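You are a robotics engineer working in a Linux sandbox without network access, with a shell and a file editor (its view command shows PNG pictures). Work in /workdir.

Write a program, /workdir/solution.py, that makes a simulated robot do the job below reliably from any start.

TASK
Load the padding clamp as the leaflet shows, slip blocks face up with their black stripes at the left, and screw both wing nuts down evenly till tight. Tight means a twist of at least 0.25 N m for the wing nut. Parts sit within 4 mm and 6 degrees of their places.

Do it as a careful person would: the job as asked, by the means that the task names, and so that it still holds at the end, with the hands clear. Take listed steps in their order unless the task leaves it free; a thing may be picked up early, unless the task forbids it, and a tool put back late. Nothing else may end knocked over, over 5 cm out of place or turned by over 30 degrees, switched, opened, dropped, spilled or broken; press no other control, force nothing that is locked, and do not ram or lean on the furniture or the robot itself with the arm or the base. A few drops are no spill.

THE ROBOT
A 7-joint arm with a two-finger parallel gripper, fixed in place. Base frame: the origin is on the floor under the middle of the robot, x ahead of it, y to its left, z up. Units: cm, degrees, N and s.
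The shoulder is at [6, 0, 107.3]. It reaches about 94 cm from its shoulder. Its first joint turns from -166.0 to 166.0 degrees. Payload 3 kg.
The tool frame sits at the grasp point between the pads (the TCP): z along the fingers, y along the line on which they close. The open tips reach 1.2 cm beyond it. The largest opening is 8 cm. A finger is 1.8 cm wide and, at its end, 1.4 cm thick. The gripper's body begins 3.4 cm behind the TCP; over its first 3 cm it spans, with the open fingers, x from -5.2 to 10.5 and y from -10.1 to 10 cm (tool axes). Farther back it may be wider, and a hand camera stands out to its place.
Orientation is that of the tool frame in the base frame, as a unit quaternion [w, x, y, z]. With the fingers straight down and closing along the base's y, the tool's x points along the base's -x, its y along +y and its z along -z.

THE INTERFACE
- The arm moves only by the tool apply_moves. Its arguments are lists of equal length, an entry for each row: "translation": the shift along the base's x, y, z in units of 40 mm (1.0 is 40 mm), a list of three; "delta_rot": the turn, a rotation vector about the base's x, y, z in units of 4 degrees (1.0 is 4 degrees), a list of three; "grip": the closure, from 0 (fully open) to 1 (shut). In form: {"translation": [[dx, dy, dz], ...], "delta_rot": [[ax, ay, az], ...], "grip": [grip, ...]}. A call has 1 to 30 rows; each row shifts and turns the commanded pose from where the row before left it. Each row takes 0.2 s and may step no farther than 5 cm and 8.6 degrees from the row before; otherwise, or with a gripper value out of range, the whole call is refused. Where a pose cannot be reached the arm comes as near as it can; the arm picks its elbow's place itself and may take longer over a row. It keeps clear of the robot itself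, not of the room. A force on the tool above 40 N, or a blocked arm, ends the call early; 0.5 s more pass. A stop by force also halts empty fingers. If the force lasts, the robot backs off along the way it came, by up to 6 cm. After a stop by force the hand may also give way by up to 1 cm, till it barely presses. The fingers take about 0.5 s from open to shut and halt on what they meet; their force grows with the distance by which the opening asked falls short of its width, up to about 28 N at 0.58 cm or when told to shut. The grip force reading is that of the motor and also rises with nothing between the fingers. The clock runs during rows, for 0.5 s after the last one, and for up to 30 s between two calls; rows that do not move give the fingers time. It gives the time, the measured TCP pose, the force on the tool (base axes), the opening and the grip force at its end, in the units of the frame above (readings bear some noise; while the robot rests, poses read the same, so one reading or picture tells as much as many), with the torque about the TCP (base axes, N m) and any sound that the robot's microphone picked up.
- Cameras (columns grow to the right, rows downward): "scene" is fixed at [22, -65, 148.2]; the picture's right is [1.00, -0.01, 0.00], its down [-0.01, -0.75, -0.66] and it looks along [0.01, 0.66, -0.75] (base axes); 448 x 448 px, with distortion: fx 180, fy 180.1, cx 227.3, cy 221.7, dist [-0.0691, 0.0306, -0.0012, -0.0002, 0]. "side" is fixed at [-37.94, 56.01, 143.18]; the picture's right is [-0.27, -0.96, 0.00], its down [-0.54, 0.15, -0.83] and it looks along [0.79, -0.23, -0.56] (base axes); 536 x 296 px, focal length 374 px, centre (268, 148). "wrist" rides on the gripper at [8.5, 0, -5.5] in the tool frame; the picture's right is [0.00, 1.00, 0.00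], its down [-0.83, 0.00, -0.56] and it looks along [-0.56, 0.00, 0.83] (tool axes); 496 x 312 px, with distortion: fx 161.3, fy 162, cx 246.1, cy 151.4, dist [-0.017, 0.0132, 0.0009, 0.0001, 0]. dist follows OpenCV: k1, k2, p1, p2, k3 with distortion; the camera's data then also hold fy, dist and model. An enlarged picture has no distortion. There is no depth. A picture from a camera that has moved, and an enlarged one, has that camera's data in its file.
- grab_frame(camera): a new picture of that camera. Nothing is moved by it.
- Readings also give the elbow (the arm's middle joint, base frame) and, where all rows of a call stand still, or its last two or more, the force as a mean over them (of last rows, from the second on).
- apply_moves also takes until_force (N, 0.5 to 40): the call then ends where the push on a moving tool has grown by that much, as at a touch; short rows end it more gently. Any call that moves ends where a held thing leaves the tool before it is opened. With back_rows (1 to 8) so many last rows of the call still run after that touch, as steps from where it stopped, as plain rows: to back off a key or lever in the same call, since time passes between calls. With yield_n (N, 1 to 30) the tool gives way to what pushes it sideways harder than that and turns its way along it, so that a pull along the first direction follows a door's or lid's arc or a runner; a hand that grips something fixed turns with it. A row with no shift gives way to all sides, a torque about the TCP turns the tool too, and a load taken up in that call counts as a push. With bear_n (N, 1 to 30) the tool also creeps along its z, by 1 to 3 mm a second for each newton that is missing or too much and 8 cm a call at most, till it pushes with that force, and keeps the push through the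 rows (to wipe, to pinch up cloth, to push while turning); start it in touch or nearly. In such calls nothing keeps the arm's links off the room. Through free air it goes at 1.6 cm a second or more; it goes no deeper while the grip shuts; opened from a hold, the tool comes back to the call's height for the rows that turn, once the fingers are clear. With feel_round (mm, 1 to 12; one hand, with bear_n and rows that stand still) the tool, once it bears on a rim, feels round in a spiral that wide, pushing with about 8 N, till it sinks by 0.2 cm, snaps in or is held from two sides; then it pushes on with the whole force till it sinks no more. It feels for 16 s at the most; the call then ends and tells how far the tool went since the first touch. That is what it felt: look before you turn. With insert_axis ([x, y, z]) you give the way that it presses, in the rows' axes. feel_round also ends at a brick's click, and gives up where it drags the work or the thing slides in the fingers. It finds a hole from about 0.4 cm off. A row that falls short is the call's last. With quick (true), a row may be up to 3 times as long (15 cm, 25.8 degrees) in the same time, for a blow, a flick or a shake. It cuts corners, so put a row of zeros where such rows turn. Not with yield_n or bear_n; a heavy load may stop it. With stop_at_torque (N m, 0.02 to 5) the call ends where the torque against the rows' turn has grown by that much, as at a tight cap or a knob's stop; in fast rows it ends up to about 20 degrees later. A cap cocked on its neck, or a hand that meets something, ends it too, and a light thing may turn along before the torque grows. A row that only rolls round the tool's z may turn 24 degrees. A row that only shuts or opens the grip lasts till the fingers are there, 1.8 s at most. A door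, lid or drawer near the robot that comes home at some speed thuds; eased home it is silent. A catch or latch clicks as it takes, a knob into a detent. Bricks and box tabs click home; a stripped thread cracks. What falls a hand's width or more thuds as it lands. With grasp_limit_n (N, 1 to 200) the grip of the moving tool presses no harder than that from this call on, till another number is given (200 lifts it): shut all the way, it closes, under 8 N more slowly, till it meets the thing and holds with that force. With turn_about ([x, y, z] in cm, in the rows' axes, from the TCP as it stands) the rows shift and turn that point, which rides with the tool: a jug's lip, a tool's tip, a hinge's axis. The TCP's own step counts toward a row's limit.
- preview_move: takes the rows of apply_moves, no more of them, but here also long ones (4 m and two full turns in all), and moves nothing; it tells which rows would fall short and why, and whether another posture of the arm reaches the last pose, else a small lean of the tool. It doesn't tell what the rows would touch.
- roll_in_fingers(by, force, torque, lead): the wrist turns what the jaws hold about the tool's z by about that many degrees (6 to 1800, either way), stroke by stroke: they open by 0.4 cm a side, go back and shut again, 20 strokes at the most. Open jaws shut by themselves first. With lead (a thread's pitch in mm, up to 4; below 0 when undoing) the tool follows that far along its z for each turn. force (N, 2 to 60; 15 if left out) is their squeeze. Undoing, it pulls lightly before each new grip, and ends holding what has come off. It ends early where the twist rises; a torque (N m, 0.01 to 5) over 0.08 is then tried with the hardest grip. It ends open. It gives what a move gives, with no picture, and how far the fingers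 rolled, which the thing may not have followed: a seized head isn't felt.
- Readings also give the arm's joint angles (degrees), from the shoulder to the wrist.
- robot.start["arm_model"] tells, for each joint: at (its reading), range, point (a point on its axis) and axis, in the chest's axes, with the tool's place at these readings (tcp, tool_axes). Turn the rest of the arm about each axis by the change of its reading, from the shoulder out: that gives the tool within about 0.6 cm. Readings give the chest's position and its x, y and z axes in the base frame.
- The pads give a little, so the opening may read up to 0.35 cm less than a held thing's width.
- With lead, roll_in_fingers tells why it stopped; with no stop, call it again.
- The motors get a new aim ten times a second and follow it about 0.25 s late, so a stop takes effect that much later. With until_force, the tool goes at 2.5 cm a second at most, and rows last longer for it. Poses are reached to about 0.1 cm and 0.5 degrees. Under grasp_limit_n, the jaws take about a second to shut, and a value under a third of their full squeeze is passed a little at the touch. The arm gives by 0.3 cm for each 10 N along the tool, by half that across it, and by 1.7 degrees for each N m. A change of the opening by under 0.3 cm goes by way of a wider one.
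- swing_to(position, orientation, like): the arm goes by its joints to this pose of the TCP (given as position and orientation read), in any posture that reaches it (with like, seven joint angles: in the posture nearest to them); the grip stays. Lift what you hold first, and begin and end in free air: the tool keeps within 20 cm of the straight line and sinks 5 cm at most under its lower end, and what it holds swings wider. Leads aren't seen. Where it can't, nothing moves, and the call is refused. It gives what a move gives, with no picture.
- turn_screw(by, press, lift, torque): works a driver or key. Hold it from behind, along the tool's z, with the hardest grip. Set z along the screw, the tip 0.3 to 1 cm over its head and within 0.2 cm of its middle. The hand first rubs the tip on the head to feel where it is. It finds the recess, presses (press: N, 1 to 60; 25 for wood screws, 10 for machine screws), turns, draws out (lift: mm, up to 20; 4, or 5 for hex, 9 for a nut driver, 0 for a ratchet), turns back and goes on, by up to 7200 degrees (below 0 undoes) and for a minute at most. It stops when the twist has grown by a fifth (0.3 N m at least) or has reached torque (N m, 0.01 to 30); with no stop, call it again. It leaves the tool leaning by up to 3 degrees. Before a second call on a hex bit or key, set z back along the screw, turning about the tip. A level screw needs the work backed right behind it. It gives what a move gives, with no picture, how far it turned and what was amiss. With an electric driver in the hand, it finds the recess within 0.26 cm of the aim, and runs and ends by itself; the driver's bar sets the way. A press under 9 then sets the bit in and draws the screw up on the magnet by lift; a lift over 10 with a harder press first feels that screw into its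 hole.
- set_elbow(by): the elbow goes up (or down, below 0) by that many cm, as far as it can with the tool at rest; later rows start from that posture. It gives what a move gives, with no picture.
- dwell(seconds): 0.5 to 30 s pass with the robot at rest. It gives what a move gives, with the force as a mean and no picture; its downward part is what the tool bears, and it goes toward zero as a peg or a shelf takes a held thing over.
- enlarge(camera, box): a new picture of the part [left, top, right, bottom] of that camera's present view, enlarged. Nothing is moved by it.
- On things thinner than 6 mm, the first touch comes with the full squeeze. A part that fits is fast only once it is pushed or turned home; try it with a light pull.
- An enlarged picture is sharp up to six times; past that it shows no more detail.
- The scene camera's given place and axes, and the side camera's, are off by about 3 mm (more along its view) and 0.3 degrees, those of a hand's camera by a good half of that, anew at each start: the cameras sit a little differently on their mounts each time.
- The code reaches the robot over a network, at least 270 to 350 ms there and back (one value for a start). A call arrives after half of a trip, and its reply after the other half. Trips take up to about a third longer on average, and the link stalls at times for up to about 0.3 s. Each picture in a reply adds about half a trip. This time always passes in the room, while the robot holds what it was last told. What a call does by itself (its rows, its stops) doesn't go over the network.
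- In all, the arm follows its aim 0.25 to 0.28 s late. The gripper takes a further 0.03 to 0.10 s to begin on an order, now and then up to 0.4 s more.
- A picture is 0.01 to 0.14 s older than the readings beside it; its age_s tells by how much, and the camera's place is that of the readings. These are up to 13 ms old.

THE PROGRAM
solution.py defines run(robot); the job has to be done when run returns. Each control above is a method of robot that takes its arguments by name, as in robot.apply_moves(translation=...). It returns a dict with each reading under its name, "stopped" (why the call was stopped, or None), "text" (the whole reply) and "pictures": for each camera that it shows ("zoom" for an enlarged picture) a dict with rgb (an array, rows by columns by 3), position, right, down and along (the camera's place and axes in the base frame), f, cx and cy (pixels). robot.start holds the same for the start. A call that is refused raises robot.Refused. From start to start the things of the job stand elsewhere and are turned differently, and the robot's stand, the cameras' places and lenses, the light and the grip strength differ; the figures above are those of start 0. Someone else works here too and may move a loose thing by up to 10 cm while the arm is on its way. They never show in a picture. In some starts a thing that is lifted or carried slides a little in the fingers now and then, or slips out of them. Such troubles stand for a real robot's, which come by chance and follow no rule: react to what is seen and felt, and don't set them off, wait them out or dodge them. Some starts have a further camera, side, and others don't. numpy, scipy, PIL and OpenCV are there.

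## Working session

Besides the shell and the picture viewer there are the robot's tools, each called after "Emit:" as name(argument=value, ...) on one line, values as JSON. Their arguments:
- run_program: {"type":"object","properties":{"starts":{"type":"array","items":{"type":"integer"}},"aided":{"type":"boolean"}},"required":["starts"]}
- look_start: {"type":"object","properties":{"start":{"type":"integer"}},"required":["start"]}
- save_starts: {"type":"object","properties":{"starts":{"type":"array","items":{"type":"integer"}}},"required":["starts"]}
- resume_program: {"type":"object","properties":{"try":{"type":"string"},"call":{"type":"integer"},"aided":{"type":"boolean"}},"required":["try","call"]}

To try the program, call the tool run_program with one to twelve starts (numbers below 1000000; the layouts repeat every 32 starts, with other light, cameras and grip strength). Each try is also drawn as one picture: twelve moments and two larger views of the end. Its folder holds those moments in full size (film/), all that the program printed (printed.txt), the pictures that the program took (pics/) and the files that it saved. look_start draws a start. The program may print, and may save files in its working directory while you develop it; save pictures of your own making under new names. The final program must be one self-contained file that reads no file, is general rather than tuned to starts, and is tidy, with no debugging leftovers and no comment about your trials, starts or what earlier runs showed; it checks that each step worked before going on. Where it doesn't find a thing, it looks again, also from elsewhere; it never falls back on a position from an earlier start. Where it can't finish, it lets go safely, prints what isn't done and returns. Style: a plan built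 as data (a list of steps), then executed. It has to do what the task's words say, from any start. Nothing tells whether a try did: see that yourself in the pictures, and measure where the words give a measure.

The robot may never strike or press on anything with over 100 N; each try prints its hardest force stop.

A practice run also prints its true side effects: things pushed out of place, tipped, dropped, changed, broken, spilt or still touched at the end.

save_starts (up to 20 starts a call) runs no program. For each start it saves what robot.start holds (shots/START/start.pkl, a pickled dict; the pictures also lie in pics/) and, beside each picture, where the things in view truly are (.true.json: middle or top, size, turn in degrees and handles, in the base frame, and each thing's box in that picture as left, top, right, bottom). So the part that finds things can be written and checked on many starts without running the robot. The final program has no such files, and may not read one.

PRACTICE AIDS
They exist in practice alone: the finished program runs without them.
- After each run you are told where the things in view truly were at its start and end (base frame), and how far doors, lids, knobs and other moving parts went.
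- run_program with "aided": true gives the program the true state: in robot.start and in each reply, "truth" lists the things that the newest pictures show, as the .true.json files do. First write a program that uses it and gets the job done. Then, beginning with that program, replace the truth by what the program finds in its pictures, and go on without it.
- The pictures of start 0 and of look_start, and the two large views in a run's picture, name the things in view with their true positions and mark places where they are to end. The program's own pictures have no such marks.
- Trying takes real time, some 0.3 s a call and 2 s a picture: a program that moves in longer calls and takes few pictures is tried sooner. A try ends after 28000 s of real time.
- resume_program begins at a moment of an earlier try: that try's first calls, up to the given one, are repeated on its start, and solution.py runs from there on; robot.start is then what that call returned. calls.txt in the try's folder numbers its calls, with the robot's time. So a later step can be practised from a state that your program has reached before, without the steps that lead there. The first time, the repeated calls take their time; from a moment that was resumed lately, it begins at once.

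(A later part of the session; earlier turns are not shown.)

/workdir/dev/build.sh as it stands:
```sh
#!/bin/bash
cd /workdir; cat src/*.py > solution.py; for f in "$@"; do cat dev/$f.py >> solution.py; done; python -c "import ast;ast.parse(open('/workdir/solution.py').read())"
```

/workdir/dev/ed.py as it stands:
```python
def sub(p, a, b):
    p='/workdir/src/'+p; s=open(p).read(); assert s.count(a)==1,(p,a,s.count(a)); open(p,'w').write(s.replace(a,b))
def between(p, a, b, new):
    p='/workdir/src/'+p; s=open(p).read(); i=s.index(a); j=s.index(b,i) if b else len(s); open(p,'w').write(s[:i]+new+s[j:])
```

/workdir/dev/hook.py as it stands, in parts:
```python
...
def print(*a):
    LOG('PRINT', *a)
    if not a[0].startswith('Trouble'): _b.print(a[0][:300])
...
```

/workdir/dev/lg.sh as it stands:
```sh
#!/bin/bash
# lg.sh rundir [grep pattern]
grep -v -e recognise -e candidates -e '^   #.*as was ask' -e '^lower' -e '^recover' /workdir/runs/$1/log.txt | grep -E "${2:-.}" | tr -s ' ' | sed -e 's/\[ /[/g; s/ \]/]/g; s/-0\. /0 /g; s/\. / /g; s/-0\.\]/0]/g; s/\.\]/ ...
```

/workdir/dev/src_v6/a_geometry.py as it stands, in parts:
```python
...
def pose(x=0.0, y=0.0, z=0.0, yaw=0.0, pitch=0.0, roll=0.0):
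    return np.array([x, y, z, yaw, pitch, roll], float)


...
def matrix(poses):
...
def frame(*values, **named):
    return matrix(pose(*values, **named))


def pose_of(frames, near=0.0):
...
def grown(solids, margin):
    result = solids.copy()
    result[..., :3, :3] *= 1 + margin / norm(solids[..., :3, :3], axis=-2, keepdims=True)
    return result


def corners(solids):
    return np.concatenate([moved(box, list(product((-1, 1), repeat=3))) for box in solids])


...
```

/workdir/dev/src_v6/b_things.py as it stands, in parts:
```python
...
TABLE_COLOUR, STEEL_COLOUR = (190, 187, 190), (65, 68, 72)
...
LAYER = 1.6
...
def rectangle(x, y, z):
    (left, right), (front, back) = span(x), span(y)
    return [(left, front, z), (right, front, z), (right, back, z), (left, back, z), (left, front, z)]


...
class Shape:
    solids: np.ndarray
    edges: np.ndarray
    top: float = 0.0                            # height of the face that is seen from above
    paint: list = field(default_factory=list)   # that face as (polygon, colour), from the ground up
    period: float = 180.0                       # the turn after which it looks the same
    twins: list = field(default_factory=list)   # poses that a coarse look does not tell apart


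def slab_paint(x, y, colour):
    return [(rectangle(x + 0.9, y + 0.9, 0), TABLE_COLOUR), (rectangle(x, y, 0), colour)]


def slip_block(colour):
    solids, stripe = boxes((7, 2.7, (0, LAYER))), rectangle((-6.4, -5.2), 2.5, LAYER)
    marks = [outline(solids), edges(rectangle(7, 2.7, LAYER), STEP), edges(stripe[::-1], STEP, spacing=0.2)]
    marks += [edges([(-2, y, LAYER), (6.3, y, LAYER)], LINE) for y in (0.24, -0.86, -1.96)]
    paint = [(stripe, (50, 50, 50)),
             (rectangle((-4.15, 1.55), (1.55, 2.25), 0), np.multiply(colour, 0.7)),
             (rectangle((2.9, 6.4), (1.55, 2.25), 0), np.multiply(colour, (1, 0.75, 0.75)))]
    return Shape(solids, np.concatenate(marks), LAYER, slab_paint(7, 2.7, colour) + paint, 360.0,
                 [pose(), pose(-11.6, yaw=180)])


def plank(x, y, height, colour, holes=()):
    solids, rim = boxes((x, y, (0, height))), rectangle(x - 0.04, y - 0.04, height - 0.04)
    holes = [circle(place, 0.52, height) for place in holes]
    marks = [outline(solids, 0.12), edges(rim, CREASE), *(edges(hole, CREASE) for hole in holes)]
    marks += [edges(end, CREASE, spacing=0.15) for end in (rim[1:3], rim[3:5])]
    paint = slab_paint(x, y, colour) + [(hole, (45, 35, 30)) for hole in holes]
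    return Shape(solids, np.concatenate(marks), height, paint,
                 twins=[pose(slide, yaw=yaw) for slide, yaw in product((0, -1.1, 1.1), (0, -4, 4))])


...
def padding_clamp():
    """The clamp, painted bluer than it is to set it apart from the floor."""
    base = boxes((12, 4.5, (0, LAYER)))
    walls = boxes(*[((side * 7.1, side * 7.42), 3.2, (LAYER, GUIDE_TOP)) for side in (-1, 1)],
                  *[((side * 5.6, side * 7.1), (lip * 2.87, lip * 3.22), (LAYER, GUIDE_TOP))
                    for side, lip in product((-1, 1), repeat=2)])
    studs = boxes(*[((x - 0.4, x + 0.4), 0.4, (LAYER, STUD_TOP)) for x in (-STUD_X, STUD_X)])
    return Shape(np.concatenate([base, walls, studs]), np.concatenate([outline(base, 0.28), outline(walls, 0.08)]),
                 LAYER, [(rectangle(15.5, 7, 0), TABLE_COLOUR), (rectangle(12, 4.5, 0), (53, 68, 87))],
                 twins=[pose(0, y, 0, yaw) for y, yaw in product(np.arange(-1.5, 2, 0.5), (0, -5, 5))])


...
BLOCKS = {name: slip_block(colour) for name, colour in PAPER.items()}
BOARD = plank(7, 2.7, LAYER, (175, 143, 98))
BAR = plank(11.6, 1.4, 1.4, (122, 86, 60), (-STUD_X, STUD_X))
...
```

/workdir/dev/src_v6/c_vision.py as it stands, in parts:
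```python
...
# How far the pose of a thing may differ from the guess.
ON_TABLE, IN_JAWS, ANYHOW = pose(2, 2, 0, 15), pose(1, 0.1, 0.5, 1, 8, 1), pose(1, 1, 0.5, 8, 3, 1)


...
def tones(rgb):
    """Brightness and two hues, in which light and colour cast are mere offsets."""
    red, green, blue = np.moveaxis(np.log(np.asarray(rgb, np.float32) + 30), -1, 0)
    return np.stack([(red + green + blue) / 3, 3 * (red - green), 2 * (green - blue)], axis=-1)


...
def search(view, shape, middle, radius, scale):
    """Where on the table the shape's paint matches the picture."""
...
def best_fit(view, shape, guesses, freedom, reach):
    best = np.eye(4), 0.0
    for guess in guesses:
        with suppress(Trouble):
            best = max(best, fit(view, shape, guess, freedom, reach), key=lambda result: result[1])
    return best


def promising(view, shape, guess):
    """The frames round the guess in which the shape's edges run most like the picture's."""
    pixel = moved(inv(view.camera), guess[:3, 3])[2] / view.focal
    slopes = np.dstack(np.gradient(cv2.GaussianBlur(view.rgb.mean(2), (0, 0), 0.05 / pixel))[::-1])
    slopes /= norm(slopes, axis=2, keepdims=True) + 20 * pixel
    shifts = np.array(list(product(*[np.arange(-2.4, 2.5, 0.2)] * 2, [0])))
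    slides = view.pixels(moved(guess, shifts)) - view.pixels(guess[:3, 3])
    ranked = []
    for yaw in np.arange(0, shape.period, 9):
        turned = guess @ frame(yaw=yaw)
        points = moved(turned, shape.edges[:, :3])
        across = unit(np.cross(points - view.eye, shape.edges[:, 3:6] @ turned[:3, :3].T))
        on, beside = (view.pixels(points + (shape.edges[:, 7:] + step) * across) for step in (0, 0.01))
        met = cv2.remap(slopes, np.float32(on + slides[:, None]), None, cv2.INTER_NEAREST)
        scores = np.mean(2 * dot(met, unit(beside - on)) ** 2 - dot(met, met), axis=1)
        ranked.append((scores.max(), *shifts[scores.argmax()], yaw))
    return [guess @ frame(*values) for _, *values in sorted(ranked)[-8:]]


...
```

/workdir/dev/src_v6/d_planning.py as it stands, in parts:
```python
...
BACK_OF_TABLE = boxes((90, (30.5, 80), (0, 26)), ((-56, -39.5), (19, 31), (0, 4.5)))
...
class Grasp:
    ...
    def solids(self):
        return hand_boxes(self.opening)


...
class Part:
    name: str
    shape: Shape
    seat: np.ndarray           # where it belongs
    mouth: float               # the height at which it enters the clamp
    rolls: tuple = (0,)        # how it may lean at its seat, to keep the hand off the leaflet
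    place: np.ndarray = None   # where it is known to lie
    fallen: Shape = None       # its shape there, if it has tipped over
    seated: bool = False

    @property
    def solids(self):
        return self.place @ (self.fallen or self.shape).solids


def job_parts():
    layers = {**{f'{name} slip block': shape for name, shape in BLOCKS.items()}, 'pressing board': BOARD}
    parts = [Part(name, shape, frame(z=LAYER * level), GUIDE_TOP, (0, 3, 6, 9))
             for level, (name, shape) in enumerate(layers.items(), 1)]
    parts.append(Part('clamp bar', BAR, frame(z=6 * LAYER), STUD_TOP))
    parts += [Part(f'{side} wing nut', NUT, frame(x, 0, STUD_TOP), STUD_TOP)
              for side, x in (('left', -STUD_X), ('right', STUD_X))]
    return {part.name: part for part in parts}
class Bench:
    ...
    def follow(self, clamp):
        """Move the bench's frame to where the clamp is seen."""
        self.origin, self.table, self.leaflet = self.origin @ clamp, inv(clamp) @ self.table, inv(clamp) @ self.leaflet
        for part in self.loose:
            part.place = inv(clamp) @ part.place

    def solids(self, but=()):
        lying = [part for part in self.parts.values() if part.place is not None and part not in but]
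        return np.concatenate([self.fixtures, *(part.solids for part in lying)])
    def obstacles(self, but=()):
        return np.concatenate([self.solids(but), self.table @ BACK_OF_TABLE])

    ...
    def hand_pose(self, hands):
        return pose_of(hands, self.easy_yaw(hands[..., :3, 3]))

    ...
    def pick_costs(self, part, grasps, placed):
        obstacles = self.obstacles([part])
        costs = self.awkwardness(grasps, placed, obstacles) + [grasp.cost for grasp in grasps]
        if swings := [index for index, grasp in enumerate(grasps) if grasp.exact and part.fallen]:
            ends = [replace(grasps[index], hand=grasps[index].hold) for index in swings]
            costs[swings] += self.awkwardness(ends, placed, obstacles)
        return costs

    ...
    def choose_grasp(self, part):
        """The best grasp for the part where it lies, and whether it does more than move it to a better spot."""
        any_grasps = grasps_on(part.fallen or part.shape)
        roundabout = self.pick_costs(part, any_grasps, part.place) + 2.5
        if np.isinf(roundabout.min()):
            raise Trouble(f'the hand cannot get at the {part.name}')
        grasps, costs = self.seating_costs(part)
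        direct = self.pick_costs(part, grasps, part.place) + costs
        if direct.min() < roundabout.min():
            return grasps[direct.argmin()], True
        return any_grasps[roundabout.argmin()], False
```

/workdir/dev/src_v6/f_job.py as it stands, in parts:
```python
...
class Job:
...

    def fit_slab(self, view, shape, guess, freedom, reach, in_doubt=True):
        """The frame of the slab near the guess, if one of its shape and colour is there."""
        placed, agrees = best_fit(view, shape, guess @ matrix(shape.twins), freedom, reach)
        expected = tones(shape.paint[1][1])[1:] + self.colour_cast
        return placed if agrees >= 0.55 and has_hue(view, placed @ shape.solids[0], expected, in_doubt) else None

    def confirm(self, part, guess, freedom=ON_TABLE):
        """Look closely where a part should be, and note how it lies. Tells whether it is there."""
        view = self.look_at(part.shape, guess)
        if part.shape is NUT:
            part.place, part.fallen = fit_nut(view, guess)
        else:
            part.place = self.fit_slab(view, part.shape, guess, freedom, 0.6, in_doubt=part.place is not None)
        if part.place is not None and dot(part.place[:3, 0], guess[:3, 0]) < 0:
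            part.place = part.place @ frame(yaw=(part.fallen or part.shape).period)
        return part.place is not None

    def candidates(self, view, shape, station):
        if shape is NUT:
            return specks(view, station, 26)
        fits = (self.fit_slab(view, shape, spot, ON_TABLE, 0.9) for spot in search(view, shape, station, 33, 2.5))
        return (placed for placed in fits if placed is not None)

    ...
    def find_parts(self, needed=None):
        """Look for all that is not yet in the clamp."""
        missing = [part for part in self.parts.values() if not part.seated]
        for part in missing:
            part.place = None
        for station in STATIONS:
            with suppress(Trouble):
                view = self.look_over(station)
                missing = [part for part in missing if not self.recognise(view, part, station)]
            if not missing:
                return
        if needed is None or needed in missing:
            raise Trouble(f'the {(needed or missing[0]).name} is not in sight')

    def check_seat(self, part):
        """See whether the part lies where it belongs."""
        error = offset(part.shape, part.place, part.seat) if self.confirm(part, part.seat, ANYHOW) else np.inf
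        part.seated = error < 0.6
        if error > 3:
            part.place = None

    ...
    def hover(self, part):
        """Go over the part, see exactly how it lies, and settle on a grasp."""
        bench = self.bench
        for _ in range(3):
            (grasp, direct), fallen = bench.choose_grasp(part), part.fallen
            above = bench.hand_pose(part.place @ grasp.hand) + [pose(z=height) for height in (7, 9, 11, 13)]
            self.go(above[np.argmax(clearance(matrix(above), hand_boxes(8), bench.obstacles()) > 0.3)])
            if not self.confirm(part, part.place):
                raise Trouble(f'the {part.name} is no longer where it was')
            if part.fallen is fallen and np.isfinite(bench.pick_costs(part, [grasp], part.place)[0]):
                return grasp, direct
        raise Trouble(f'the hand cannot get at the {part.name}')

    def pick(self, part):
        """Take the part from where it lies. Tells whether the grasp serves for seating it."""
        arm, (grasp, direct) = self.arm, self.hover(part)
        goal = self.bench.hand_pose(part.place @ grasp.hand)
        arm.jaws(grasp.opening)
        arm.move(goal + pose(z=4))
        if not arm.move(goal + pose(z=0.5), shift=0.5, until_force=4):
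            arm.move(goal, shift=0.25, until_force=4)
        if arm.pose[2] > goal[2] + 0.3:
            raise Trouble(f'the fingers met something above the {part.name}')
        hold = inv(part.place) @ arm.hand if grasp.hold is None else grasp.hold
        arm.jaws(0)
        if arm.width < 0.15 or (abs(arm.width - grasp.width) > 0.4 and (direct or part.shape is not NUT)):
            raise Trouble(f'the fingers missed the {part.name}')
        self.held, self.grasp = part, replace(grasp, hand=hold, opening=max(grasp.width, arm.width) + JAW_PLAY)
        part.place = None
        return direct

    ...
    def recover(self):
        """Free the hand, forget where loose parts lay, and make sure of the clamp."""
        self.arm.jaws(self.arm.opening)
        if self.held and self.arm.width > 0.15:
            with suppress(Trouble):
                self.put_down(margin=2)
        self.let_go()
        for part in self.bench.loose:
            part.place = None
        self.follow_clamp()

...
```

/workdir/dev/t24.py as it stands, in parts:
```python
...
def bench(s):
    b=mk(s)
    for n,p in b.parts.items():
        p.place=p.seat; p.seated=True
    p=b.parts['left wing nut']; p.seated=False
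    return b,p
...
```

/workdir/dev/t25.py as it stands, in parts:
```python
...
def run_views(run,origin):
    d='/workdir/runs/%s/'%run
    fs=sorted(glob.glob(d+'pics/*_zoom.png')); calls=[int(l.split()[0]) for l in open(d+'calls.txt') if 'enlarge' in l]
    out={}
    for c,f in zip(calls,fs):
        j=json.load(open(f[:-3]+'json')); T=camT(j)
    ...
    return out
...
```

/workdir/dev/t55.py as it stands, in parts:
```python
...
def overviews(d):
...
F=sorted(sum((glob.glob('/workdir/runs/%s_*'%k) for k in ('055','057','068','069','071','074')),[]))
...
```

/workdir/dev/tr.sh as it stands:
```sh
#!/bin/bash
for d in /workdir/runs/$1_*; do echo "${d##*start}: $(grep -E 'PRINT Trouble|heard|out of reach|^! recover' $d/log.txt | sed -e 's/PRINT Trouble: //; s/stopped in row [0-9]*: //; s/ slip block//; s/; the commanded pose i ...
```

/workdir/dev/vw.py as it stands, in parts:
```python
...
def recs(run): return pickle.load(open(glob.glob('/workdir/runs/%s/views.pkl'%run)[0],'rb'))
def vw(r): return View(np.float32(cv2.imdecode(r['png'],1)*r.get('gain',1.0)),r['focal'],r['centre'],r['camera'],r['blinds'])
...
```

```bash
cd /workdir/dev && cat > e.py <<'E'
from ed import *
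sub('b_things.py','''    top: float = 0.0                            # height of the face that is seen from above
''','''    top: float = 0.0                            # height of the face that is seen from above
    colour: tuple = STEEL_COLOUR
''')
between('b_things.py','def slab_paint','def slip_block','')
sub('b_things.py','''    paint = [(stripe, (50, 50, 50)),
''','''    paint = [(rectangle(7, 2.7, 0), colour), (stripe, (50, 50, 50)),
''')
sub('b_things.py','''LAYER, slab_paint(7, 2.7, colour) + paint, 360.0,
                 [pose(), pose(-11.6, yaw=180)])''','''LAYER, colour, paint, 360.0, [pose(), pose(-11.6, yaw=180)])''')
sub('b_things.py','''    paint = slab_paint(x, y, colour) + [(hole, (45, 35, 30)) for hole in holes]
    return Shape(solids, np.concatenate(marks), height, paint,''','''    paint = [(rectangle(x + 0.9, y + 0.9, 0), TABLE_COLOUR), (rectangle(x, y, 0), colour)]
    paint += [(hole, (45, 35, 30)) for hole in holes]
    return Shape(solids, np.concatenate(marks), height, colour, paint,''')
sub('b_things.py','''                 LAYER, [(rectangle(15.5''','''                 LAYER, paint=[(rectangle(15.5''')
sub('c_vision.py','''ON_TABLE, IN_JAWS, ANYHOW = pose(2, 2, 0, 15), pose(1, 0.1, 0.5, 1, 8, 1), pose(1, 1, 0.5, 8, 3, 1)
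''','''ON_TABLE, PROPPED = pose(2, 2, 0, 15), pose(2, 2, 0.8, 15, 6, 10)
IN_JAWS, IN_CLAMP = pose(1, 0.1, 0.5, 1, 8, 1), pose(1, 1, 0.5, 8, 3, 1)
''')
sub('c_vision.py','''def promising(view''','''def fit_seated(view, shape, guess, reach):
    return best_fit(view, shape, guess @ matrix(shape.twins), IN_CLAMP, reach)


def fit_loose(view, shape, guess, reach):
    """A slab that lies about: flat on the table, unless it agrees much better when propped on a neighbour."""
    level = frame(*guess[:2, 3], yaw=pose_of(guess)[3])
    flat = best_fit(view, shape, level @ matrix(shape.twins), ON_TABLE, reach)
    if flat[1] > 0.8:
        return flat
    leans = [pose(0, 0, LAYER / 2, 0, pitch, roll) for pitch, roll in ((7, 0), (-7, 0), (0, 17), (0, -17))]
    propped = best_fit(view, shape, guess @ matrix([pose(), pose(z=LAYER), *leans]), PROPPED, reach)
    return propped if propped[1] > max(flat[1] + 0.12, 0.7) and 0.3 < propped[0][2, 3] < 2 * LAYER else flat


def promising(view''')
sub('d_planning.py','''        return self.place @ (self.fallen or self.shape).solids

''','''        return self.place @ (self.fallen or self.shape).solids

    @property
    def footing(self):
        """The frame that grasps refer to: for a slab that leans sideways, a level one at its lower edge."""
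        roll, (_, half_width, half_height, _) = pose_of(self.place)[5], self.shape.solids[0].diagonal()
        middle = self.place @ frame(z=half_height, roll=-roll)
        return middle @ frame(z=-min(half_height + half_width * abs(np.radians(roll)), middle[2, 3]))

''')
sub('d_planning.py','self.pick_costs(part, any_grasps, part.place)','self.pick_costs(part, any_grasps, part.footing)')
sub('d_planning.py','self.pick_costs(part, grasps, part.place)','self.pick_costs(part, grasps, part.footing)')
sub('f_job.py','''guess, freedom, reach, in_doubt=True):''','''guess, fitter, reach, in_doubt=True):''')
sub('f_job.py','''best_fit(view, shape, guess @ matrix(shape.twins), freedom, reach)
        expected = tones(shape.paint[1][1])''','''fitter(view, shape, guess, reach)
        expected = tones(shape.colour)''')
sub('f_job.py','guess, freedom=ON_TABLE):','guess, fitter=fit_loose):')
sub('f_job.py','guess, freedom, 0.6,','guess, fitter, 0.6,')
sub('f_job.py','spot, ON_TABLE, 0.9)','spot, fit_loose, 0.9)')
sub('f_job.py','part.seat, ANYHOW)','part.seat, fit_seated)')
sub('f_job.py','above = bench.hand_pose(part.place @','above = bench.hand_pose(part.footing @')
sub('f_job.py','''[grasp], part.place)[0]):
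                return grasp, direct
''','''[grasp], part.footing)[0]):
                return grasp, direct and part.place[2, 3] < 0.3
''')
sub('f_job.py','goal = self.bench.hand_pose(part.place @','goal = self.bench.hand_pose(part.footing @')
sub('f_job.py','hold = inv(part.place) @ arm.hand','hold = inv(part.footing) @ arm.hand')
E
python e.py && grep -n "ANYHOW\|slab_paint" ../src/*.py; cat > t56.py <<'E'
from t25 import *
import time
R=recs('073_start91'); V=run_views('073_start91',R[39]['origin'])
for n,st in ((39,(31,2)),(42,(0,2)),(46,(16,-4))):
    r=R[n]; v=vw(r); v.rgb=V[r['call']].rgb*np.float32(1.3); s=BLOCKS['white']; t=time.time()
    for spot in search(v,s,st,33,2.5):
        T,q=fit_loose(v,s,spot,.9); print(n,pose_of(spot),pose_of(T),round(q,2))
    print(time.time()-t)
E
python t56.py
```

```text
39 [ 16.  -10.6   0.  -96.   -0.    0. ] [ 15.88 -10.73   1.12 -94.26  -1.34 -16.42] 0.97
39 [ 53.2  -5.    0.  -90.   -0.    0. ] [52.97  6.32 -0.   90.7   0.    0.  ] 0.22
39 [ 50.  -5.   0. -90.  -0.   0.] [49.24  6.26 -0.   90.71  0.   -0.  ] 0.29
39 [21.6 -0.2  0.   0.  -0.   0. ] [21.51 -0.09 -0.   -1.49 -0.    0.  ] 0.8
39 [ 56.  -5.   0. -90.  -0.   0.] [56.06  6.46 -0.   93.16  0.    0.  ] 0.17
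39 [  39.2   18.2    0.  -180.    -0.     0. ] [  39.31   19.14    0.   -178.49   -0.      0.  ] 0.27
39 [ 47.2  -5.    0.  -96.   -0.    0. ] [49.07  6.25 -0.   88.87  0.   -0.  ] 0.3
39 [ 25.2  15.    0.  -84.   -0.    0. ] [23.74 26.42  0.   98.02  0.    0.  ] 0.37
2.667011022567749
42 [ 16.6 -10.6   0.  -96.   -0.    0. ] [ 15.66 -10.63   0.99 -94.76   0.12 -16.79] 0.94
42 [ 21.8 -12.2   0.   90.   -0.    0. ] [ 21.83 -11.86   0.    88.79  -0.     0.  ] 0.2
42 [-17.  -12.2   0.   90.   -0.    0. ] [-16.91 -23.48   0.   -90.    -0.    -0.  ] 0.08
42 [-15.8   0.6   0.  -90.   -0.    0. ] [-14.7    0.44  -0.   -90.05   0.    -0.  ] 0.17
42 [-24.2 -12.2   0.   90.   -0.    0. ] [-21.38 -23.46  -0.   -90.07  -0.    -0.  ] 0.09
42 [-14.2 -12.2   0.   90.   -0.    0. ] [-10.89 -23.47  -0.   -89.94  -0.    -0.  ] 0.09
42 [-21.4 -12.2   0.   90.   -0.    0. ] [-21.36 -23.46   0.   -90.     0.    -0.  ] 0.09
42 [ 24.6 -12.2   0.   90.   -0.    0. ] [ 23.83 -11.84  -0.    90.75   0.    -0.  ] 0.06
3.147308349609375
46 [ 16.2 -10.6   0.  -96.   -0.    0. ] [ 15.84 -10.59   0.73 -94.97   1.94 -13.73] 0.91
46 [  39.4   16.6    0.  -180.    -0.     0. ] [51.18 16.06 -0.    1.95  0.    0.  ] 0.34
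46 [ 21.8 -12.2   0.   90.   -0.    0. ] [ 21.41 -12.08   0.    87.48  -0.    -0.  ] 0.19
46 [ 27.  -12.2   0.   90.   -0.    0. ] [ 27.19 -23.68   0.   -89.71  -0.    -0.  ] 0.07
46 [ 33.4 -12.2   0.   90.   -0.    0. ] [ 33.71 -23.7   -0.   -90.22   0.    -0.  ] 0.07
46 [ 30.6 -12.2   0.   90.   -0.    0. ] [ 31.11 -23.69  -0.   -90.34   0.    -0.  ] 0.09
46 [ 36.2 -12.2   0.   90.   -0.    0. ] [ 36.51 -23.69   0.   -89.6    0.    -0.  ] 0.08
46 [24.6 14.6  0.   6.  -0.   0. ] [26.32 14.66  0.    7.08  0.   -0.  ] 0.11
3.188321113586426
```

```bash
cd /workdir/dev && cat > t57.py <<'E'
from t55 import *
def job(d):
    out=[]; V,TT=overviews(d)
    for sg,v in V.items():
        v.blinds=np.concatenate([v.blinds,*(grown(TT[n+' slip block']@s.solids,.5) for n,s in BLOCKS.items())])
        for name,shape in (('plywood pressing board',BOARD),('brown clamp bar',BAR)):
            for spot in search(v,shape,(31*sg,2),33,2.5):
                T,q=fit_loose(v,shape,spot,.9); true=norm((T-TT[name])[:2,3])<1.5
                if q>=.55 and (not true or T[2,3]>.1): out.append((d.split('/')[3],name[:9],pose_of(T),round(q,2),true))
                if q>=.55 and true:
                    v.blinds=np.concatenate([v.blinds,grown(T@shape.solids,.5)]); break
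    return out
with Pool(2) as p:
    for o in sum(p.map(job,F[::2]),[]): print(*o)
E
time python t57.py; cd .. && dev/build.sh spy hook x9
```

```text
055_start23574 plywood p [ -4.87 -10.     0.93  -3.89 -23.49  50.37] 0.75 False
057_start68223 plywood p [ -6.19  -8.48   0.   164.38  -0.    -0.  ] 0.55 False
057_start70273 plywood p [-42.55  21.08   0.64  38.05  11.68 -28.68] 0.7 False
068_start249 plywood p [-5.02 -8.17  0.    0.19  0.   -0.  ] 0.67 False
069_start72323 plywood p [ -8.2  -11.57   0.74  11.22 -19.25  41.66] 0.7 False
071_start88723 plywood p [-44.93  21.    -0.    10.75  -0.     0.  ] 0.56 False
074_start107173 brown cla [ 44.52  11.94   0.74  97.32 -13.34  50.18] 0.74 False
real	2m15.960s
user	4m8.270s
sys	0m0.299s
```

```bash
cd /workdir/dev && cat > e.py <<'E'
from ed import *
sub('c_vision.py','''    propped = best_fit(view, shape, guess @ matrix([pose(), pose(z=LAYER), *leans]), PROPPED, reach)
    return propped if propped[1] > max(flat[1] + 0.12, 0.7) and 0.3 < propped[0][2, 3] < 2 * LAYER else flat
''','''    placed, agrees = best_fit(view, shape, guess @ matrix([pose(), pose(z=LAYER), *leans]), PROPPED, reach)
    possible = 0.3 < placed[2, 3] < 2 * LAYER and corners(placed @ shape.solids)[:, 2].min() > -0.6
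    return (placed, agrees) if possible and agrees > max(flat[1] + 0.12, 0.7) else flat
''')
E
python e.py; cd .. && dev/build.sh spy hook x9
```

```text
(no output)
```

Emit:
run_program(starts=[64,69,75,80], aided=true)

```text
start 64: the program ran to its end; ended at 1187 s after 527 calls; force stops 0; side effects: none; picture: runs/075_start64/film.png
truly, at the start (base frame, cm): yellow slip block middle [31.4, 52.1, 76.8], turned -50.0 degrees; pink slip block middle [21.8, 50.1, 76.8], turned -47.0 degrees; white slip block middle [63.9, 9.0, 76.8], turned 132.0 degrees; green slip block middle [66.6, 19.8, 76.8], turned -34.0 degrees; plywood pressing board middle [77.2, 23.0, 76.8], turned -52.0 degrees; brown clamp bar middle [37.4, 33.1, 76.7], turned -40.0 degrees; wing nut middle [35.6, 62.6, 77.0], turned 99.0 degrees; wing nut middle [24.3, 70.2, 77.0], turned 168.0 degrees; padding clamp middle [47.5, 37.6, 81.9], turned -45.0 degrees; leaflet middle [59.4, 49.5, 89.3], turned -45.0 degrees
truly, at the end (base frame, cm): yellow slip block middle [70.0, 16.6, 78.4], turned -37.0 degrees; pink slip block middle [21.8, 50.1, 76.8], turned -47.0 degrees; white slip block middle [63.9, 9.0, 76.8], turned 132.0 degrees; green slip block middle [67.2, 20.1, 76.8], turned -33.0 degrees; plywood pressing board middle [77.2, 23.0, 76.8], turned -52.0 degrees; brown clamp bar middle [37.4, 33.1, 76.7], turned -40.0 degrees; wing nut middle [35.6, 62.6, 77.0], turned 99.0 degrees; wing nut middle [24.3, 70.2, 77.0], turned 168.0 degrees; padding clamp middle [47.5, 37.6, 81.9], turned -45.0 degrees; leaflet middle [59.4, 49.5, 89.3], turned -45.0 degrees; red wrapped booklet pack middle [70.3, 63.8, 98.1], turned 135.0 degrees; red wrapped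 booklet pack middle [70.4, 63.9, 94.7], turned 135.0 degrees
Not done: lay in the yellow slip block; lay in the pink slip block; lay in the white slip block; lay in the green slip block; lay on the pressing board; put the clamp bar over the studs

start 69: the program ran to its end; ended at 1217 s after 481 calls; force stops 0; side effects: none; picture: runs/075_start69/film.png
truly, at the start (base frame, cm): yellow slip block middle [35.4, 56.9, 76.8], turned -47.0 degrees; pink slip block middle [24.4, 55.0, 76.8], turned 118.0 degrees; white slip block middle [63.1, 17.0, 76.8], turned -52.0 degrees; green slip block middle [70.9, 21.3, 76.8], turned -50.0 degrees; plywood pressing board middle [81.5, 24.5, 76.8], turned 140.0 degrees; brown clamp bar middle [47.0, 31.7, 76.7], turned -49.0 degrees; wing nut middle [37.0, 66.2, 77.0], turned -34.0 degrees; wing nut middle [32.4, 76.2, 77.0], turned 75.0 degrees
truly, at the end (base frame, cm): yellow slip block middle [76.0, 14.0, 78.0], turned -57.0 degrees; pink slip block middle [24.4, 55.0, 76.8], turned 118.0 degrees; white slip block middle [63.1, 17.0, 76.8], turned -52.0 degrees; green slip block middle [70.7, 21.8, 76.8], turned -50.0 degrees; plywood pressing board middle [81.5, 24.5, 76.8], turned 140.0 degrees; brown clamp bar middle [47.0, 31.7, 76.7], turned -49.0 degrees; wing nut middle [37.0, 66.2, 77.0], turned -34.0 degrees; wing nut middle [32.4, 76.2, 77.0], turned 75.0 degrees; padding clamp middle [51.1, 41.2, 81.9], turned -45.0 degrees; leaflet middle [63.0, 53.1, 89.3], turned -45.0 degrees; red wrapped booklet pack middle [73.9, 67.3, 98.1], turned 135.0 degrees; red wrapped booklet pack middle [73.9, 67.5, 94.7], turned 135.0 degrees
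Not done: lay in the yellow slip block; lay in the pink slip block; lay in the white slip block; lay in the green slip block; lay on the pressing board; put the clamp bar over the studs

start 75: the program ran to its end; ended at 1144 s after 470 calls; force stops 1, the hardest at 40 N; side effects: none; picture: runs/075_start75/film.png
truly, at the start (base frame, cm): yellow slip block middle [29.2, 58.3, 76.8], turned -45.0 degrees; pink slip block middle [21.5, 50.1, 76.8], turned 139.0 degrees; white slip block middle [58.2, 14.5, 76.8], turned -41.0 degrees; green slip block middle [66.3, 17.9, 76.8], turned -47.0 degrees; plywood pressing board middle [79.9, 22.1, 76.8], turned -104.0 degrees; brown clamp bar middle [41.9, 27.6, 76.7], turned -30.0 degrees; wing nut middle [37.8, 50.7, 77.0], turned 19.0 degrees; wing nut middle [38.8, 66.0, 77.0], turned -108.0 degrees; padding clamp middle [47.5, 37.6, 81.9], turned -45.0 degrees
truly, at the end (base frame, cm): yellow slip block middle [72.1, 9.5, 77.9], turned -70.0 degrees; pink slip block middle [21.5, 50.1, 76.8], turned 139.0 degrees; white slip block middle [58.2, 14.5, 76.8], turned -41.0 degrees; green slip block middle [66.6, 18.0, 76.8], turned -47.0 degrees; plywood pressing board middle [80.1, 22.0, 76.8], turned -105.0 degrees; brown clamp bar middle [41.9, 27.6, 76.7], turned -30.0 degrees; wing nut middle [37.8, 50.7, 77.0], turned 19.0 degrees; wing nut middle [38.8, 66.0, 77.0], turned -108.0 degrees; padding clamp middle [47.5, 37.6, 81.9], turned -45.0 degrees; leaflet middle [59.4, 49.5, 89.3], turned -45.0 degrees; red wrapped booklet pack middle [70.3, 63.8, 98.1], turned 135.0 degrees; red wrapped booklet pack middle [70.4, 63.9, 94.7], turned 135.0 degrees
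Not done: lay in the yellow slip block; lay in the pink slip block; lay in the white slip block; lay in the green slip block; lay on the pressing board; put the clamp bar over the studs

start 80: the program ran to its end; ended at 877 s after 343 calls; force stops 1, the hardest at 40 N; side effects: none; picture: runs/075_start80/film.png
truly, at the start (base frame, cm): yellow slip block middle [26.1, 59.4, 76.8], turned -48.0 degrees; pink slip block middle [18.8, 53.5, 76.8], turned 135.0 degrees; white slip block middle [59.4, 10.5, 76.8], turned 167.0 degrees; green slip block middle [60.5, 26.6, 76.8], turned -46.0 degrees; plywood pressing board middle [77.7, 26.7, 76.8], turned -41.0 degrees; brown clamp bar middle [42.6, 27.1, 76.7], turned -59.0 degrees; wing nut middle [36.0, 71.8, 77.0], turned -85.0 degrees; wing nut middle [25.9, 72.9, 77.0], turned -55.0 degrees
truly, at the end (base frame, cm): yellow slip block middle [44.0, 41.3, 78.4], turned -45.0 degrees; pink slip block middle [69.1, 15.8, 77.6], turned 127.0 degrees; white slip block middle [59.2, 10.3, 76.8], turned 166.0 degrees; green slip block middle [61.4, 27.5, 76.8], turned -37.0 degrees; plywood pressing board middle [77.7, 26.7, 76.8], turned -41.0 degrees; brown clamp bar middle [42.6, 27.1, 76.7], turned -59.0 degrees; wing nut middle [36.0, 71.8, 77.0], turned -85.0 degrees; wing nut middle [25.9, 72.9, 77.0], turned -55.0 degrees; leaflet middle [55.4, 52.9, 89.3], turned -45.0 degrees; padding clamp middle [44.0, 41.2, 81.9], turned -45.0 degrees; red wrapped booklet pack middle [66.8, 67.3, 98.1], turned 135.0 degrees; red wrapped booklet pack middle [66.8, 67.5, 94.7], turned 135.0 degrees
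Not done: lay in the pink slip block; lay in the white slip block; lay in the green slip block; lay on the pressing board; put the clamp bar over the studs
```

```bash
cd /workdir && dev/tr.sh 075; for s in 64 69 75 80; do echo == $s; dev/lg.sh 075_start$s '^(PRINT|pick|put_down|   #|choose)|confirm/fit_slab|fit_slab/fit_loose.*q 0\.[7-9]' | awk '/DROP/{f=1} f' | grep -v -E 'clamp bar q|pink q.*tilt 0' | head -22; done
```

```text
64:  1 DROP yellow on green slip block [32.08 3.21 0. 37.62 -0. 0. ]; 1 dropped; 1 no good hold on the yellow; 2 the arm fell short; 1 no good hold on the yellow; 3 the arm fell short;
69:  1 DROP yellow on white slip block [ 28.1 -1.28 0. -78.72 0. 0. ]; 1 dropped; 2 the arm fell short; 3 the yellow is not in sight; 2 no good hold on the yellow;
75:  1 DROP yellow on green slip block [31.96 3.47 0. 73.6 -0. 0. ]; 1 dropped; 2 the yellow is no longer where it was; 3 the arm fell short; 1 the force on the tool passed its limit at 40 N (the readings are from after the stop) now ; 1 the arm fell short;
80:  1 DROP yellow on pressing board [34.9 4.59 0. 51.18 -0. 0. ]; 1 dropped; 1 DROP pink on white slip block [ 31.13 -7.93 0. 150.6 -0. 0. ]; 1 dropped; 1 the force on the tool passed its limit at 40 N (the readings are from after the stop) now ; 1 the fingers missed the pink; 5 the pink is not in sight;
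== 64
PRINT Trouble: DROP yellow on green slip block [32.08 3.21 0 37.62]
PRINT Trouble: dropped
fit_slab/fit_loose v21 yellow q 0.95 [-27.05 -9.34 0 -2.05] d [0.15 0.06 0 -2.05] err [-58.94 -12.73 -1.6] -40.0 tilt 0
fit_slab/fit_loose v21 yellow q 0.95 [-27.05 -9.34 0 -2.05] d [-11.75 0.34 0 177.95] err [-58.94 -12.73 -1.6] -40.0 tilt 0
fit_slab/fit_loose v25 yellow q 0.80 [31.69 4.03 0 37.1] d [-0.03 -0.19 0 1.1] err [-0.2 0.64 -1.6] -0.8 tilt 0
fit_slab/fit_loose v25 yellow q 0.94 [31.64 4.24 0.42 36.63 -4.41 13.49] d [0.06 0.01 0.42 0.63 -4.41 13.49] err [-0.18 0.67 -1.21] -1.3 tilt 0
fit_slab/fit_loose v26 yellow q 0.94 [31.89 3.5 1.52 37.53 -0.89 0.91] d [-0.16 -0.55 1.52 0.44 -0.89 0.91] err [0 0.09 -0.08] -0.4 tilt 0
fit_slab/fit_loose v25 white q 0.97 [31.81 -8.64 0 177.35] d [-0.21 0.04 0 -2.65] err [0.01 0.06 0] 0.4 tilt 0
fit_slab/fit_loose v27 white q 0.95 [31.83 -8.66 0 177.33] d [-0.02 0.01 0 -0.03] err [0.03 0.05 0] 0.4 tilt 0
fit_slab/fit_loose v25 pressing board q 0.97 [31.29 10.72 0 -6.86] d [0.09 -0.28 0 -6.86] err [-0.04 0.12 0] 0.2 tilt 0
fit_slab/fit_loose v28 pressing board q 0.92 [31.32 10.67 0 -6.81] d [0.03 -0.05 0 0.06] err [-0.01 0.06 0] 0.3 tilt 0
G yellow [-0.63 0 1.7 0 16 0] w5.4 c0.3 True
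fit_slab/fit_loose v35 yellow q 0.99 [31.79 3.47 1.62 37.77 -0.21 0.62] d [-0.09 0.04 0.1 0.23 0.68 -0.28] err [-0.09 0.07 0.02] -0.2 tilt 0
pick #83 t209 [31.33 3.04 3.25 37.75 15.54 -0.05] w 5.37 j3 -8.2 ([-0.6, 0.4, 0.1], 35.7)
put_down #88 t218 [30.17 1.07 9.15 7.2 15.75 -0.16] w 7.95 j3 -10.6 ([-0.1, 0.3, 0.7], 0.1)
G yellow [1.09 0 1.74 -180 20 0] w5.4 c0.5 True
fit_slab/fit_loose v36 yellow q 0.98 [30.86 1.12 1.62 7.9 0.17 0.27] d [-0.06 0.11 1.62 0.22 0.17 0.27] err [0.04 -0.08 0.02] -0.0 tilt 0
pick #95 t234 [31.96 1.31 3.35 188.02 19.76 -0.04] w 5.36 j3 2.0 ([1.0, -1.0, -0.7], 36.1)
put_down #100 t242 [31.91 1.05 9.32 188.02 19.76 -0.04] w 7.98 j3 4.9 ([0.5, 0.5, 0.2], 0.1)
G yellow [1.09 0 1.74 -180 20 0] w5.4 c0.5 True
fit_slab/fit_loose v37 yellow q 0.99 [30.93 1.01 1.62 7.78 0.18 0.21] d [-0.01 -0.02 1.62 -0.02 0.18 0.21] err [-0.03 -0.05 0.02] -0.1 tilt 0
pick #107 t252 [31.98 1.22 3.39 188.02 19.76 -0.04] w 5.36 j3 2.4 ([0.0, -0.3, 0.0], 36.1)
== 69
PRINT Trouble: DROP yellow on white slip block [28.1 -1.28 0 -78.72]
PRINT Trouble: dropped
fit_slab/fit_loose v23 yellow q 0.97 [-28.73 -9 0 162.89] d [-0.07 -0.03 0 0.89] err [-56.71 -7.63 -1.6] -118.1 tilt 0
fit_slab/fit_loose v23 yellow q 0.97 [-28.73 -9 0 162.89] d [-11.69 -0.01 0 -179.11] err [-56.71 -7.63 -1.6] -118.1 tilt 0
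fit_slab/fit_loose v28 yellow q 0.71 [27.61 -0.85 0 -78.86] d [-0.14 0.04 0 -0.86] err [-0.38 0.51 -1.6] 0.1 tilt 0
fit_slab/fit_loose v28 yellow q 0.89 [27.95 -1.66 1.85 -78.87 -0.34 2.49] d [0.72 0.21 1.85 -0.87 -0.34 2.49] err [-0.07 -0.3 0.25] 0.1 tilt 0
fit_slab/fit_loose v29 yellow q 0.99 [27.83 -1.57 1.73 -78.77 0.04 0] d [-0.11 -0.11 -0.11 0.08 0.39 -2.49] err [-0.15 -0.21 0.13] 0.2 tilt 0
fit_slab/fit_loose v28 pressing board q 0.99 [33.17 9.46 0 5.35] d [-0.03 0.06 0 5.35] err [-0.12 -0.27 0] 0.4 tilt 0
fit_slab/fit_loose v30 pressing board q 0.93 [33.13 9.54 0 5.2] d [-0.04 0.08 0 -0.15] err [-0.17 -0.2 0] 0.2 tilt 0
G yellow [1.09 0 1.74 -180 20 0] w5.4 c0.5 True
fit_slab/fit_loose v37 yellow q 0.98 [27.97 -1.39 1.62 -78.64 0.24 0.42] d [-0.15 0.17 -0.11 0.13 0.2 0.42] err [-0.02 -0.03 0.02] 0.4 tilt 0
pick #96 t256 [28.2 -2.51 3.27 101.53 19.53 -0.09] w 5.34 j3 -4.3 ([0.4, -0.5, -0.1], 33.7)
PRINT Trouble: the arm fell short
fit_slab/fit_loose v40 yellow q 0.97 [-28.73 -9 0 162.93] d [-0.07 -0.02 0 0.93] err [-56.51 -7.14 -1.6] -178.1 tilt 0
fit_slab/fit_loose v40 yellow q 0.97 [-28.73 -9 0 162.93] d [-11.7 -0.02 0 -179.07] err [-56.51 -7.14 -1.6] -178.1 tilt 0
fit_slab/fit_loose v46 yellow q 0.94 [27.82 -1.5 1.18 -18.16 2.98 9.39] d [0.24 -0.03 1.18 -0.16 2.98 9.39] err [0.04 0.22 -0.43] 0.9 tilt 0
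fit_slab/fit_loose v47 yellow q 0.72 [27.84 -1.43 0.99 -17.77 5.11 10.83] d [0.01 0.05 -0.2 0.03 2.17 1.41] err [0.09 0.27 -0.62] 1.2 tilt 0
fit_slab/fit_loose v46 yellow q 0.98 [25.57 -8.56 0 -7.38] d [-0.04 0.04 0 -1.38] err [-2.21 -6.7 -1.6] 11.6 tilt 0
fit_slab/fit_loose v46 white q 0.98 [25.57 -8.56 0 -7.38] d [-0.04 0.04 0 -1.38] err [-0.01 0.02 0] -0.4 tilt 0
fit_slab/fit_loose v48 white q 0.94 [25.56 -8.59 0 -7.3] d [0 -0.03 0 0.08] err [-0.01 -0.02 0] -0.3 tilt 0
fit_slab/fit_loose v46 green q 0.94 [27.81 -1.48 1.16 -17.94 3.91 9.87] d [0.22 -0.02 1.16 0.06 3.91 9.87] err [-0.24 -1.75 1.15] -12.9 tilt 0
fit_slab/fit_loose v46 pressing board q 0.98 [33.39 9.78 0 5.47] d [0.23 0.36 0 -0.53] err [0.1 0.04 0] 0.5 tilt 0
== 75
PRINT Trouble: DROP yellow on green slip block [31.96 3.47 0 73.6]
PRINT Trouble: dropped
fit_slab/fit_loose v23 yellow q 0.96 [-27.33 -9.57 0 -176.25] d [0.13 0.17 0 3.75] err [-59.44 -13.04 -1.6] 109.8 tilt 0
fit_slab/fit_loose v31 yellow q 0.75 [32.24 3.87 0 73.7] d [0.14 -0.2 0 1.7] err [0.13 0.41 -1.6] -0.2 tilt 0
fit_slab/fit_loose v31 yellow q 0.92 [32.18 3.39 1.8 73.62 -0.06 1.09] d [-0.33 -0.29 1.8 1.62 -0.06 1.09] err [0.08 -0.08 0.2] -0.3 tilt 0
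fit_slab/fit_loose v32 yellow q 0.98 [32.19 3.39 1.73 73.65 -0.08 1.09] d [0 -0.01 -0.06 0.03 -0.02 0] err [0.1 -0.08 0.13] -0.3 tilt 0
fit_slab/fit_loose v31 white q 0.97 [23.96 -8.81 0 4.1] d [-0.06 -0.2 0 -1.9] err [0.07 0.03 0] 0.2 tilt 0
fit_slab/fit_loose v33 white q 0.92 [23.98 -8.83 0 4.1] d [0.01 -0.02 0 0] err [0.08] 0.2 tilt 0
fit_slab/fit_loose v31 green q 0.80 [38.51 30.93 0 92.19] d [-12.73 0.65 0 176.19] err [11.29 31.64 0] 94.2 tilt 0
fit_slab/fit_loose v31 green q 0.71 [38.68 30.86 0 98.59] d [-11.65 1.99 0 164.59] err [11.46 31.56 0] 100.6 tilt 0
fit_slab/fit_loose v31 pressing board q 0.97 [34 11.91 0 120.93] d [-0.23 0.17 0 -5.07] err [0.12 0.03 0] -0.0 tilt 0
fit_slab/fit_loose v34 pressing board q 0.96 [34.01 11.87 0 121.01] d [-0.04 0.01 0 0.07] err [0.13] 0.1 tilt 0
G yellow [-0.63 0 1.7 0 16 0] w5.4 c0.3 True
fit_slab/fit_loose v41 yellow q 0.99 [32.13 3.45 1.6 73.63 -0.27 0.06] d [0.04 0.07 -0.14 -0.02 -0.18 -1.03] err [0.02 -0.02 0] -0.3 tilt 0
pick #89 t224 [31.89 2.75 3.28 73.73 15.9 0.04] w 5.37 j3 -4.7 ([0.0, -0.8, -0.4], 29.0)
put_down #94 t233 [28.36 3.27 9.14 103.64 16.26 0.17] w 7.96 j3 -2.9 ([0.3, 0.1, -0.1], 0.1)
G yellow [-1.09 0 1.74 0 20 0] w5.4 c0.5 True
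PRINT Trouble: the yellow is no longer where it was
fit_slab/fit_loose v45 yellow q 0.97 [-27.27 -9.54 0 -176.23] d [0.07 0.14 0 3.77] err [-56.47 -14.34 -1.1] 84.8 tilt 9
fit_slab/fit_loose v45 yellow q 0.97 [-27.27 -9.54 0 -176.23] d [-11.7 0.29 0 177.77] err [-56.47 -14.34 -1.1] 84.8 tilt 9
fit_slab/fit_loose v52 yellow q 0.97 [23.86 -8.73 0 4.14] d [-0.16 -0.12 0 -1.86] err [-5.35 -13.54 -1.1] -94.8 tilt 9
fit_slab/fit_loose v52 yellow q 0.74 [29.11 5.71 0 99.5] d [-0.07 0.11 0 -2.5] err [-0.1 0.9 -1.1] 0.6 tilt 9
== 80
PRINT Trouble: DROP yellow on pressing board [34.9 4.59 0 51.18]
PRINT Trouble: dropped
fit_slab/fit_loose v20 yellow q 0.94 [-26.56 -9.18 0 179.66] d [-0.24 0.18 0 -0.34] err [-61.6 -13.67 -0.9] 128.5 tilt 20
fit_slab/fit_loose v20 yellow q 0.94 [-26.56 -9.18 0 179.66] d [-11.76 -0.61 0 -174.34] err [-61.6 -13.67 -0.9] 128.5 tilt 20
fit_slab/fit_loose v24 yellow q 0.80 [35.27 4.65 0 50.29] d [0.08 -0.01 0 2.29] err [0.23 0.16 -0.9] -0.8 tilt 20
fit_slab/fit_loose v25 yellow q 0.95 [34.87 4.56 1.05 51.32 0.05 20.23] d [-0.32 0.25 1.05 1.03 0.05 20.23] err [0.05 -0.1 0.1] 0.2 tilt 20
fit_slab/fit_loose v24 white q 0.99 [32.66 -10.81 0 -148.37] d [0.03 -0.23 0 1.63] err [0.07 -0.1 0] -0.5 tilt 0
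fit_slab/fit_loose v26 white q 0.99 [32.66 -10.83 0 -148.4] d [0 0.02 0 -0.03] err [0.07 -0.12 0] -0.5 tilt 0
fit_slab/fit_loose v24 green q 0.90 [22.07 1.34 0 -0.64] d [0.07 -0.06 0 -0.64] err [0.12 -0.08 0] 0.2 tilt 0
fit_slab/fit_loose v27 green q 0.93 [22.09 1.3 0 -0.58] d [0.02 -0.04 0 0.05] err [0.13 -0.12 0] 0.3 tilt 0
fit_slab/fit_loose v24 pressing board q 0.97 [34.15 13.68 0 3.93] d [0.15 -0.12 0 3.93] err [0.13 -0.01 0] -0.2 tilt 0
fit_slab/fit_loose v28 pressing board q 0.91 [34.14 13.59 0 3.82] d [-0.02 -0.09 0 -0.1] err [0.11 -0.09 0] -0.3 tilt 0
G yellow [-0.63 0 1.7 0 16 0] w5.4 c0.3 True
fit_slab/fit_loose v30 yellow q 0.75 [35.11 4.51 0 51.02] d [0.11 -0.23 0 -0.3] err [0.08 0.01 -0.9] -0.1 tilt 20
fit_slab/fit_loose v30 yellow q 0.97 [34.77 4.73 0.89 51.22 -0.18 20.01] d [0.06 0.12 -0.21 -0.01 -0.25 -0.21] err [-0.05 0.06 -0.05] 0.1 tilt 20
pick #67 t163 [34.5 4.11 1.61 51.27 15.88 0.05] w 5.55 j3 -1.6 ([0.0, -0.6, 0.4], 22.3)
put_down #73 t180 [-28.52 0.82 7.81 -7.4 16.35 -0.12] w 7.99 j3 10.8 ([0.4, 0.6, 0.8], 0.2)
G yellow [-0.63 0 1.7 0 16 0] w5.4 c0.3 True
fit_slab/fit_loose v31 yellow q 0.98 [-27.78 1.06 0 -7.83] d [0.06 0.42 0 -0.23] err [0.04 0.03 0] 0.0 tilt 0
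pick #80 t192 [-28.47 1.18 1.68 -7.66 15.99 -0.11] w 5.38 j3 7.5 ([1.1, 0.3, 0.9], 22.3)
G pink [0.08 0 1.66 0 12 0] w5.4 c0.0 True
pick #100 t233 [-26.65 -9.24 1.77 179.58 12.09 0.03] w 5.37 j3 17.9 ([-0.9, 0.2, -1.0], 22.0)
```

```bash
cd /workdir && for s in 69 75 80; do echo == $s; dev/lg.sh 075_start$s '^(!|PRINT|pick|put_down|   #|choose|recover)' | awk '/DROP/{f=1} f' | grep -B4 -E 'PRINT Trouble: the (arm fell|force|fingers missed)' | head -24 | cut -c1-150; done
```

```text
== 69
PRINT Trouble: dropped
G yellow [1.09 0 1.74 -180 20 0] w5.4 c0.5 True
pick #96 t256 [28.2 -2.51 3.27 101.53 19.53 -0.09] w 5.34 j3 -4.3 ([0.4, -0.5, -0.1], 33.7)
! put_down #97 the arm fell short
PRINT Trouble: the arm fell short
! put_down #99 the arm fell short
G yellow [-5.08 0 1.66 -180 12 0] w5.4 c1.0 False
pick #142 t388 [22.98 -0.35 3.3 161.14 12.13 0.15] w 5.36 j3 1.3 ([-0.1, 0.7, -0.3], 34.2)
! put_down #143 the arm fell short
PRINT Trouble: the arm fell short
== 75
put_down #235 t548 [28.78 0.44 9.41 155.16 16.55 -0.19] w 7.97 j3 3.0 ([0.5, -0.2, 1.0], 0.0)
G yellow [-0.63 0 1.7 0 16 0] w5.4 c0.3 True
pick #242 t559 [28.55 0.47 3.42 155.1 15.76 0.08] w 5.36 j3 2.3 ([-0.5, 0.0, -0.7], 29.1)
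! put_down #243 the arm fell short
PRINT Trouble: the arm fell short
--
put_down #294 t699 [27.61 0.88 9.32 -24.95 16.09 0.13] w 7.93 j3 -12.5 ([0.9, -0.5, 0.5], 0.1)
G yellow [-0.63 0 1.7 0 16 0] w5.4 c0.3 True
pick #301 t710 [27.68 0.86 3.3 -24.91 16.1 -0.03] w 5.36 j3 -10.4 ([-0.2, -0.1, -0.1], 29.4)
! put_down #302 the arm fell short
PRINT Trouble: the arm fell short
--
put_down #353 t843 [24.45 0.59 9.27 5.2 15.56 0.12] w 7.94 j3 -8.7 ([-0.2, -0.6, 0.8], 0.0)
G yellow [-0.63 0 1.7 0 16 0] w5.4 c0.3 True
pick #360 t854 [24.47 0.78 3.35 5 15.81 -0.24] w 5.38 j3 -7.3 ([-0.4, -0.7, 0.1], 29.5)
! put_down #361 the arm fell short
PRINT Trouble: the arm fell short
--
put_down #416 t1005 [-28.58 0.8 7.77 4.92 15.99 -0.08] w 7.98 j3 7.9 ([0.2, 0.1, -0.8], 0.0)
G yellow [-0.63 0 1.7 0 16 0] w5.4 c0.3 True
pick #458 t1119 [27.42 1.09 3.35 -24.91 16.1 -0.03] w 5.35 j3 -10.8 ([0.8, 1.2, 1.0], 28.9)
! put_down #459 the arm fell short
PRINT Trouble: the arm fell short
== 80
PRINT Trouble:  14: the force on the tool passed its limit at 40 N (the readings are from after the stop)
put_down #151 t365 [34.06 -3.98 8.64 186.35 11.77 -0.12] w 8.01 j3 6.7 ([0.0, 0.2, 0.7], 0.0)
G pink [-5.97 0 1.59 0 6 0] w5.4 c1.4 False
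! pick #178 the fingers missed the pink
PRINT Trouble: the fingers missed the pink
```

```bash
cd /workdir/dev && cat > e.py <<'E'
from ed import *
sub('d_planning.py','''    seated: bool = False

''','''    seated: bool = False
    last_seen: np.ndarray = None   # where it lay before it was lost, and may still lie under another part

    def lose(self):
        if self.place is not None:
            self.place, self.last_seen = None, self.place

''')
sub('d_planning.py','''            part.place = inv(clamp) @ part.place
''','''            part.place = inv(clamp) @ part.place
        for part in self.lost:
            part.last_seen = inv(clamp) @ part.last_seen
''')
sub('d_planning.py','''    @property
    def clamp(self):''','''    @property
    def lost(self):
        return [part for part in self.parts.values() if part.place is None and part.last_seen is not None]

    @property
    def clamp(self):''')
sub('d_planning.py','''        return np.concatenate([self.solids(but), self.table @ BACK_OF_TABLE])''',
'''        unseen = [part.last_seen @ part.shape.solids for part in self.lost]
        return np.concatenate([self.solids(but), *unseen, self.table @ BACK_OF_TABLE])''')
sub('f_job.py','''        for part in missing:
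            part.place = None''','''        for part in missing:
            part.lose()''')
sub('f_job.py','''        for part in self.bench.loose:
            part.place = None''','''        for part in self.bench.loose:
            part.lose()''')
sub('f_job.py','''        part.place = None
        return direct''','''        part.place = part.last_seen = None
        return direct''')
sub('f_job.py','direct and part.place[2, 3] < 0.3','direct and abs(pose_of(part.place)[5]) < 5')
E
python e.py; cd .. && dev/build.sh spy hook x9
```

```text
(no output)
```

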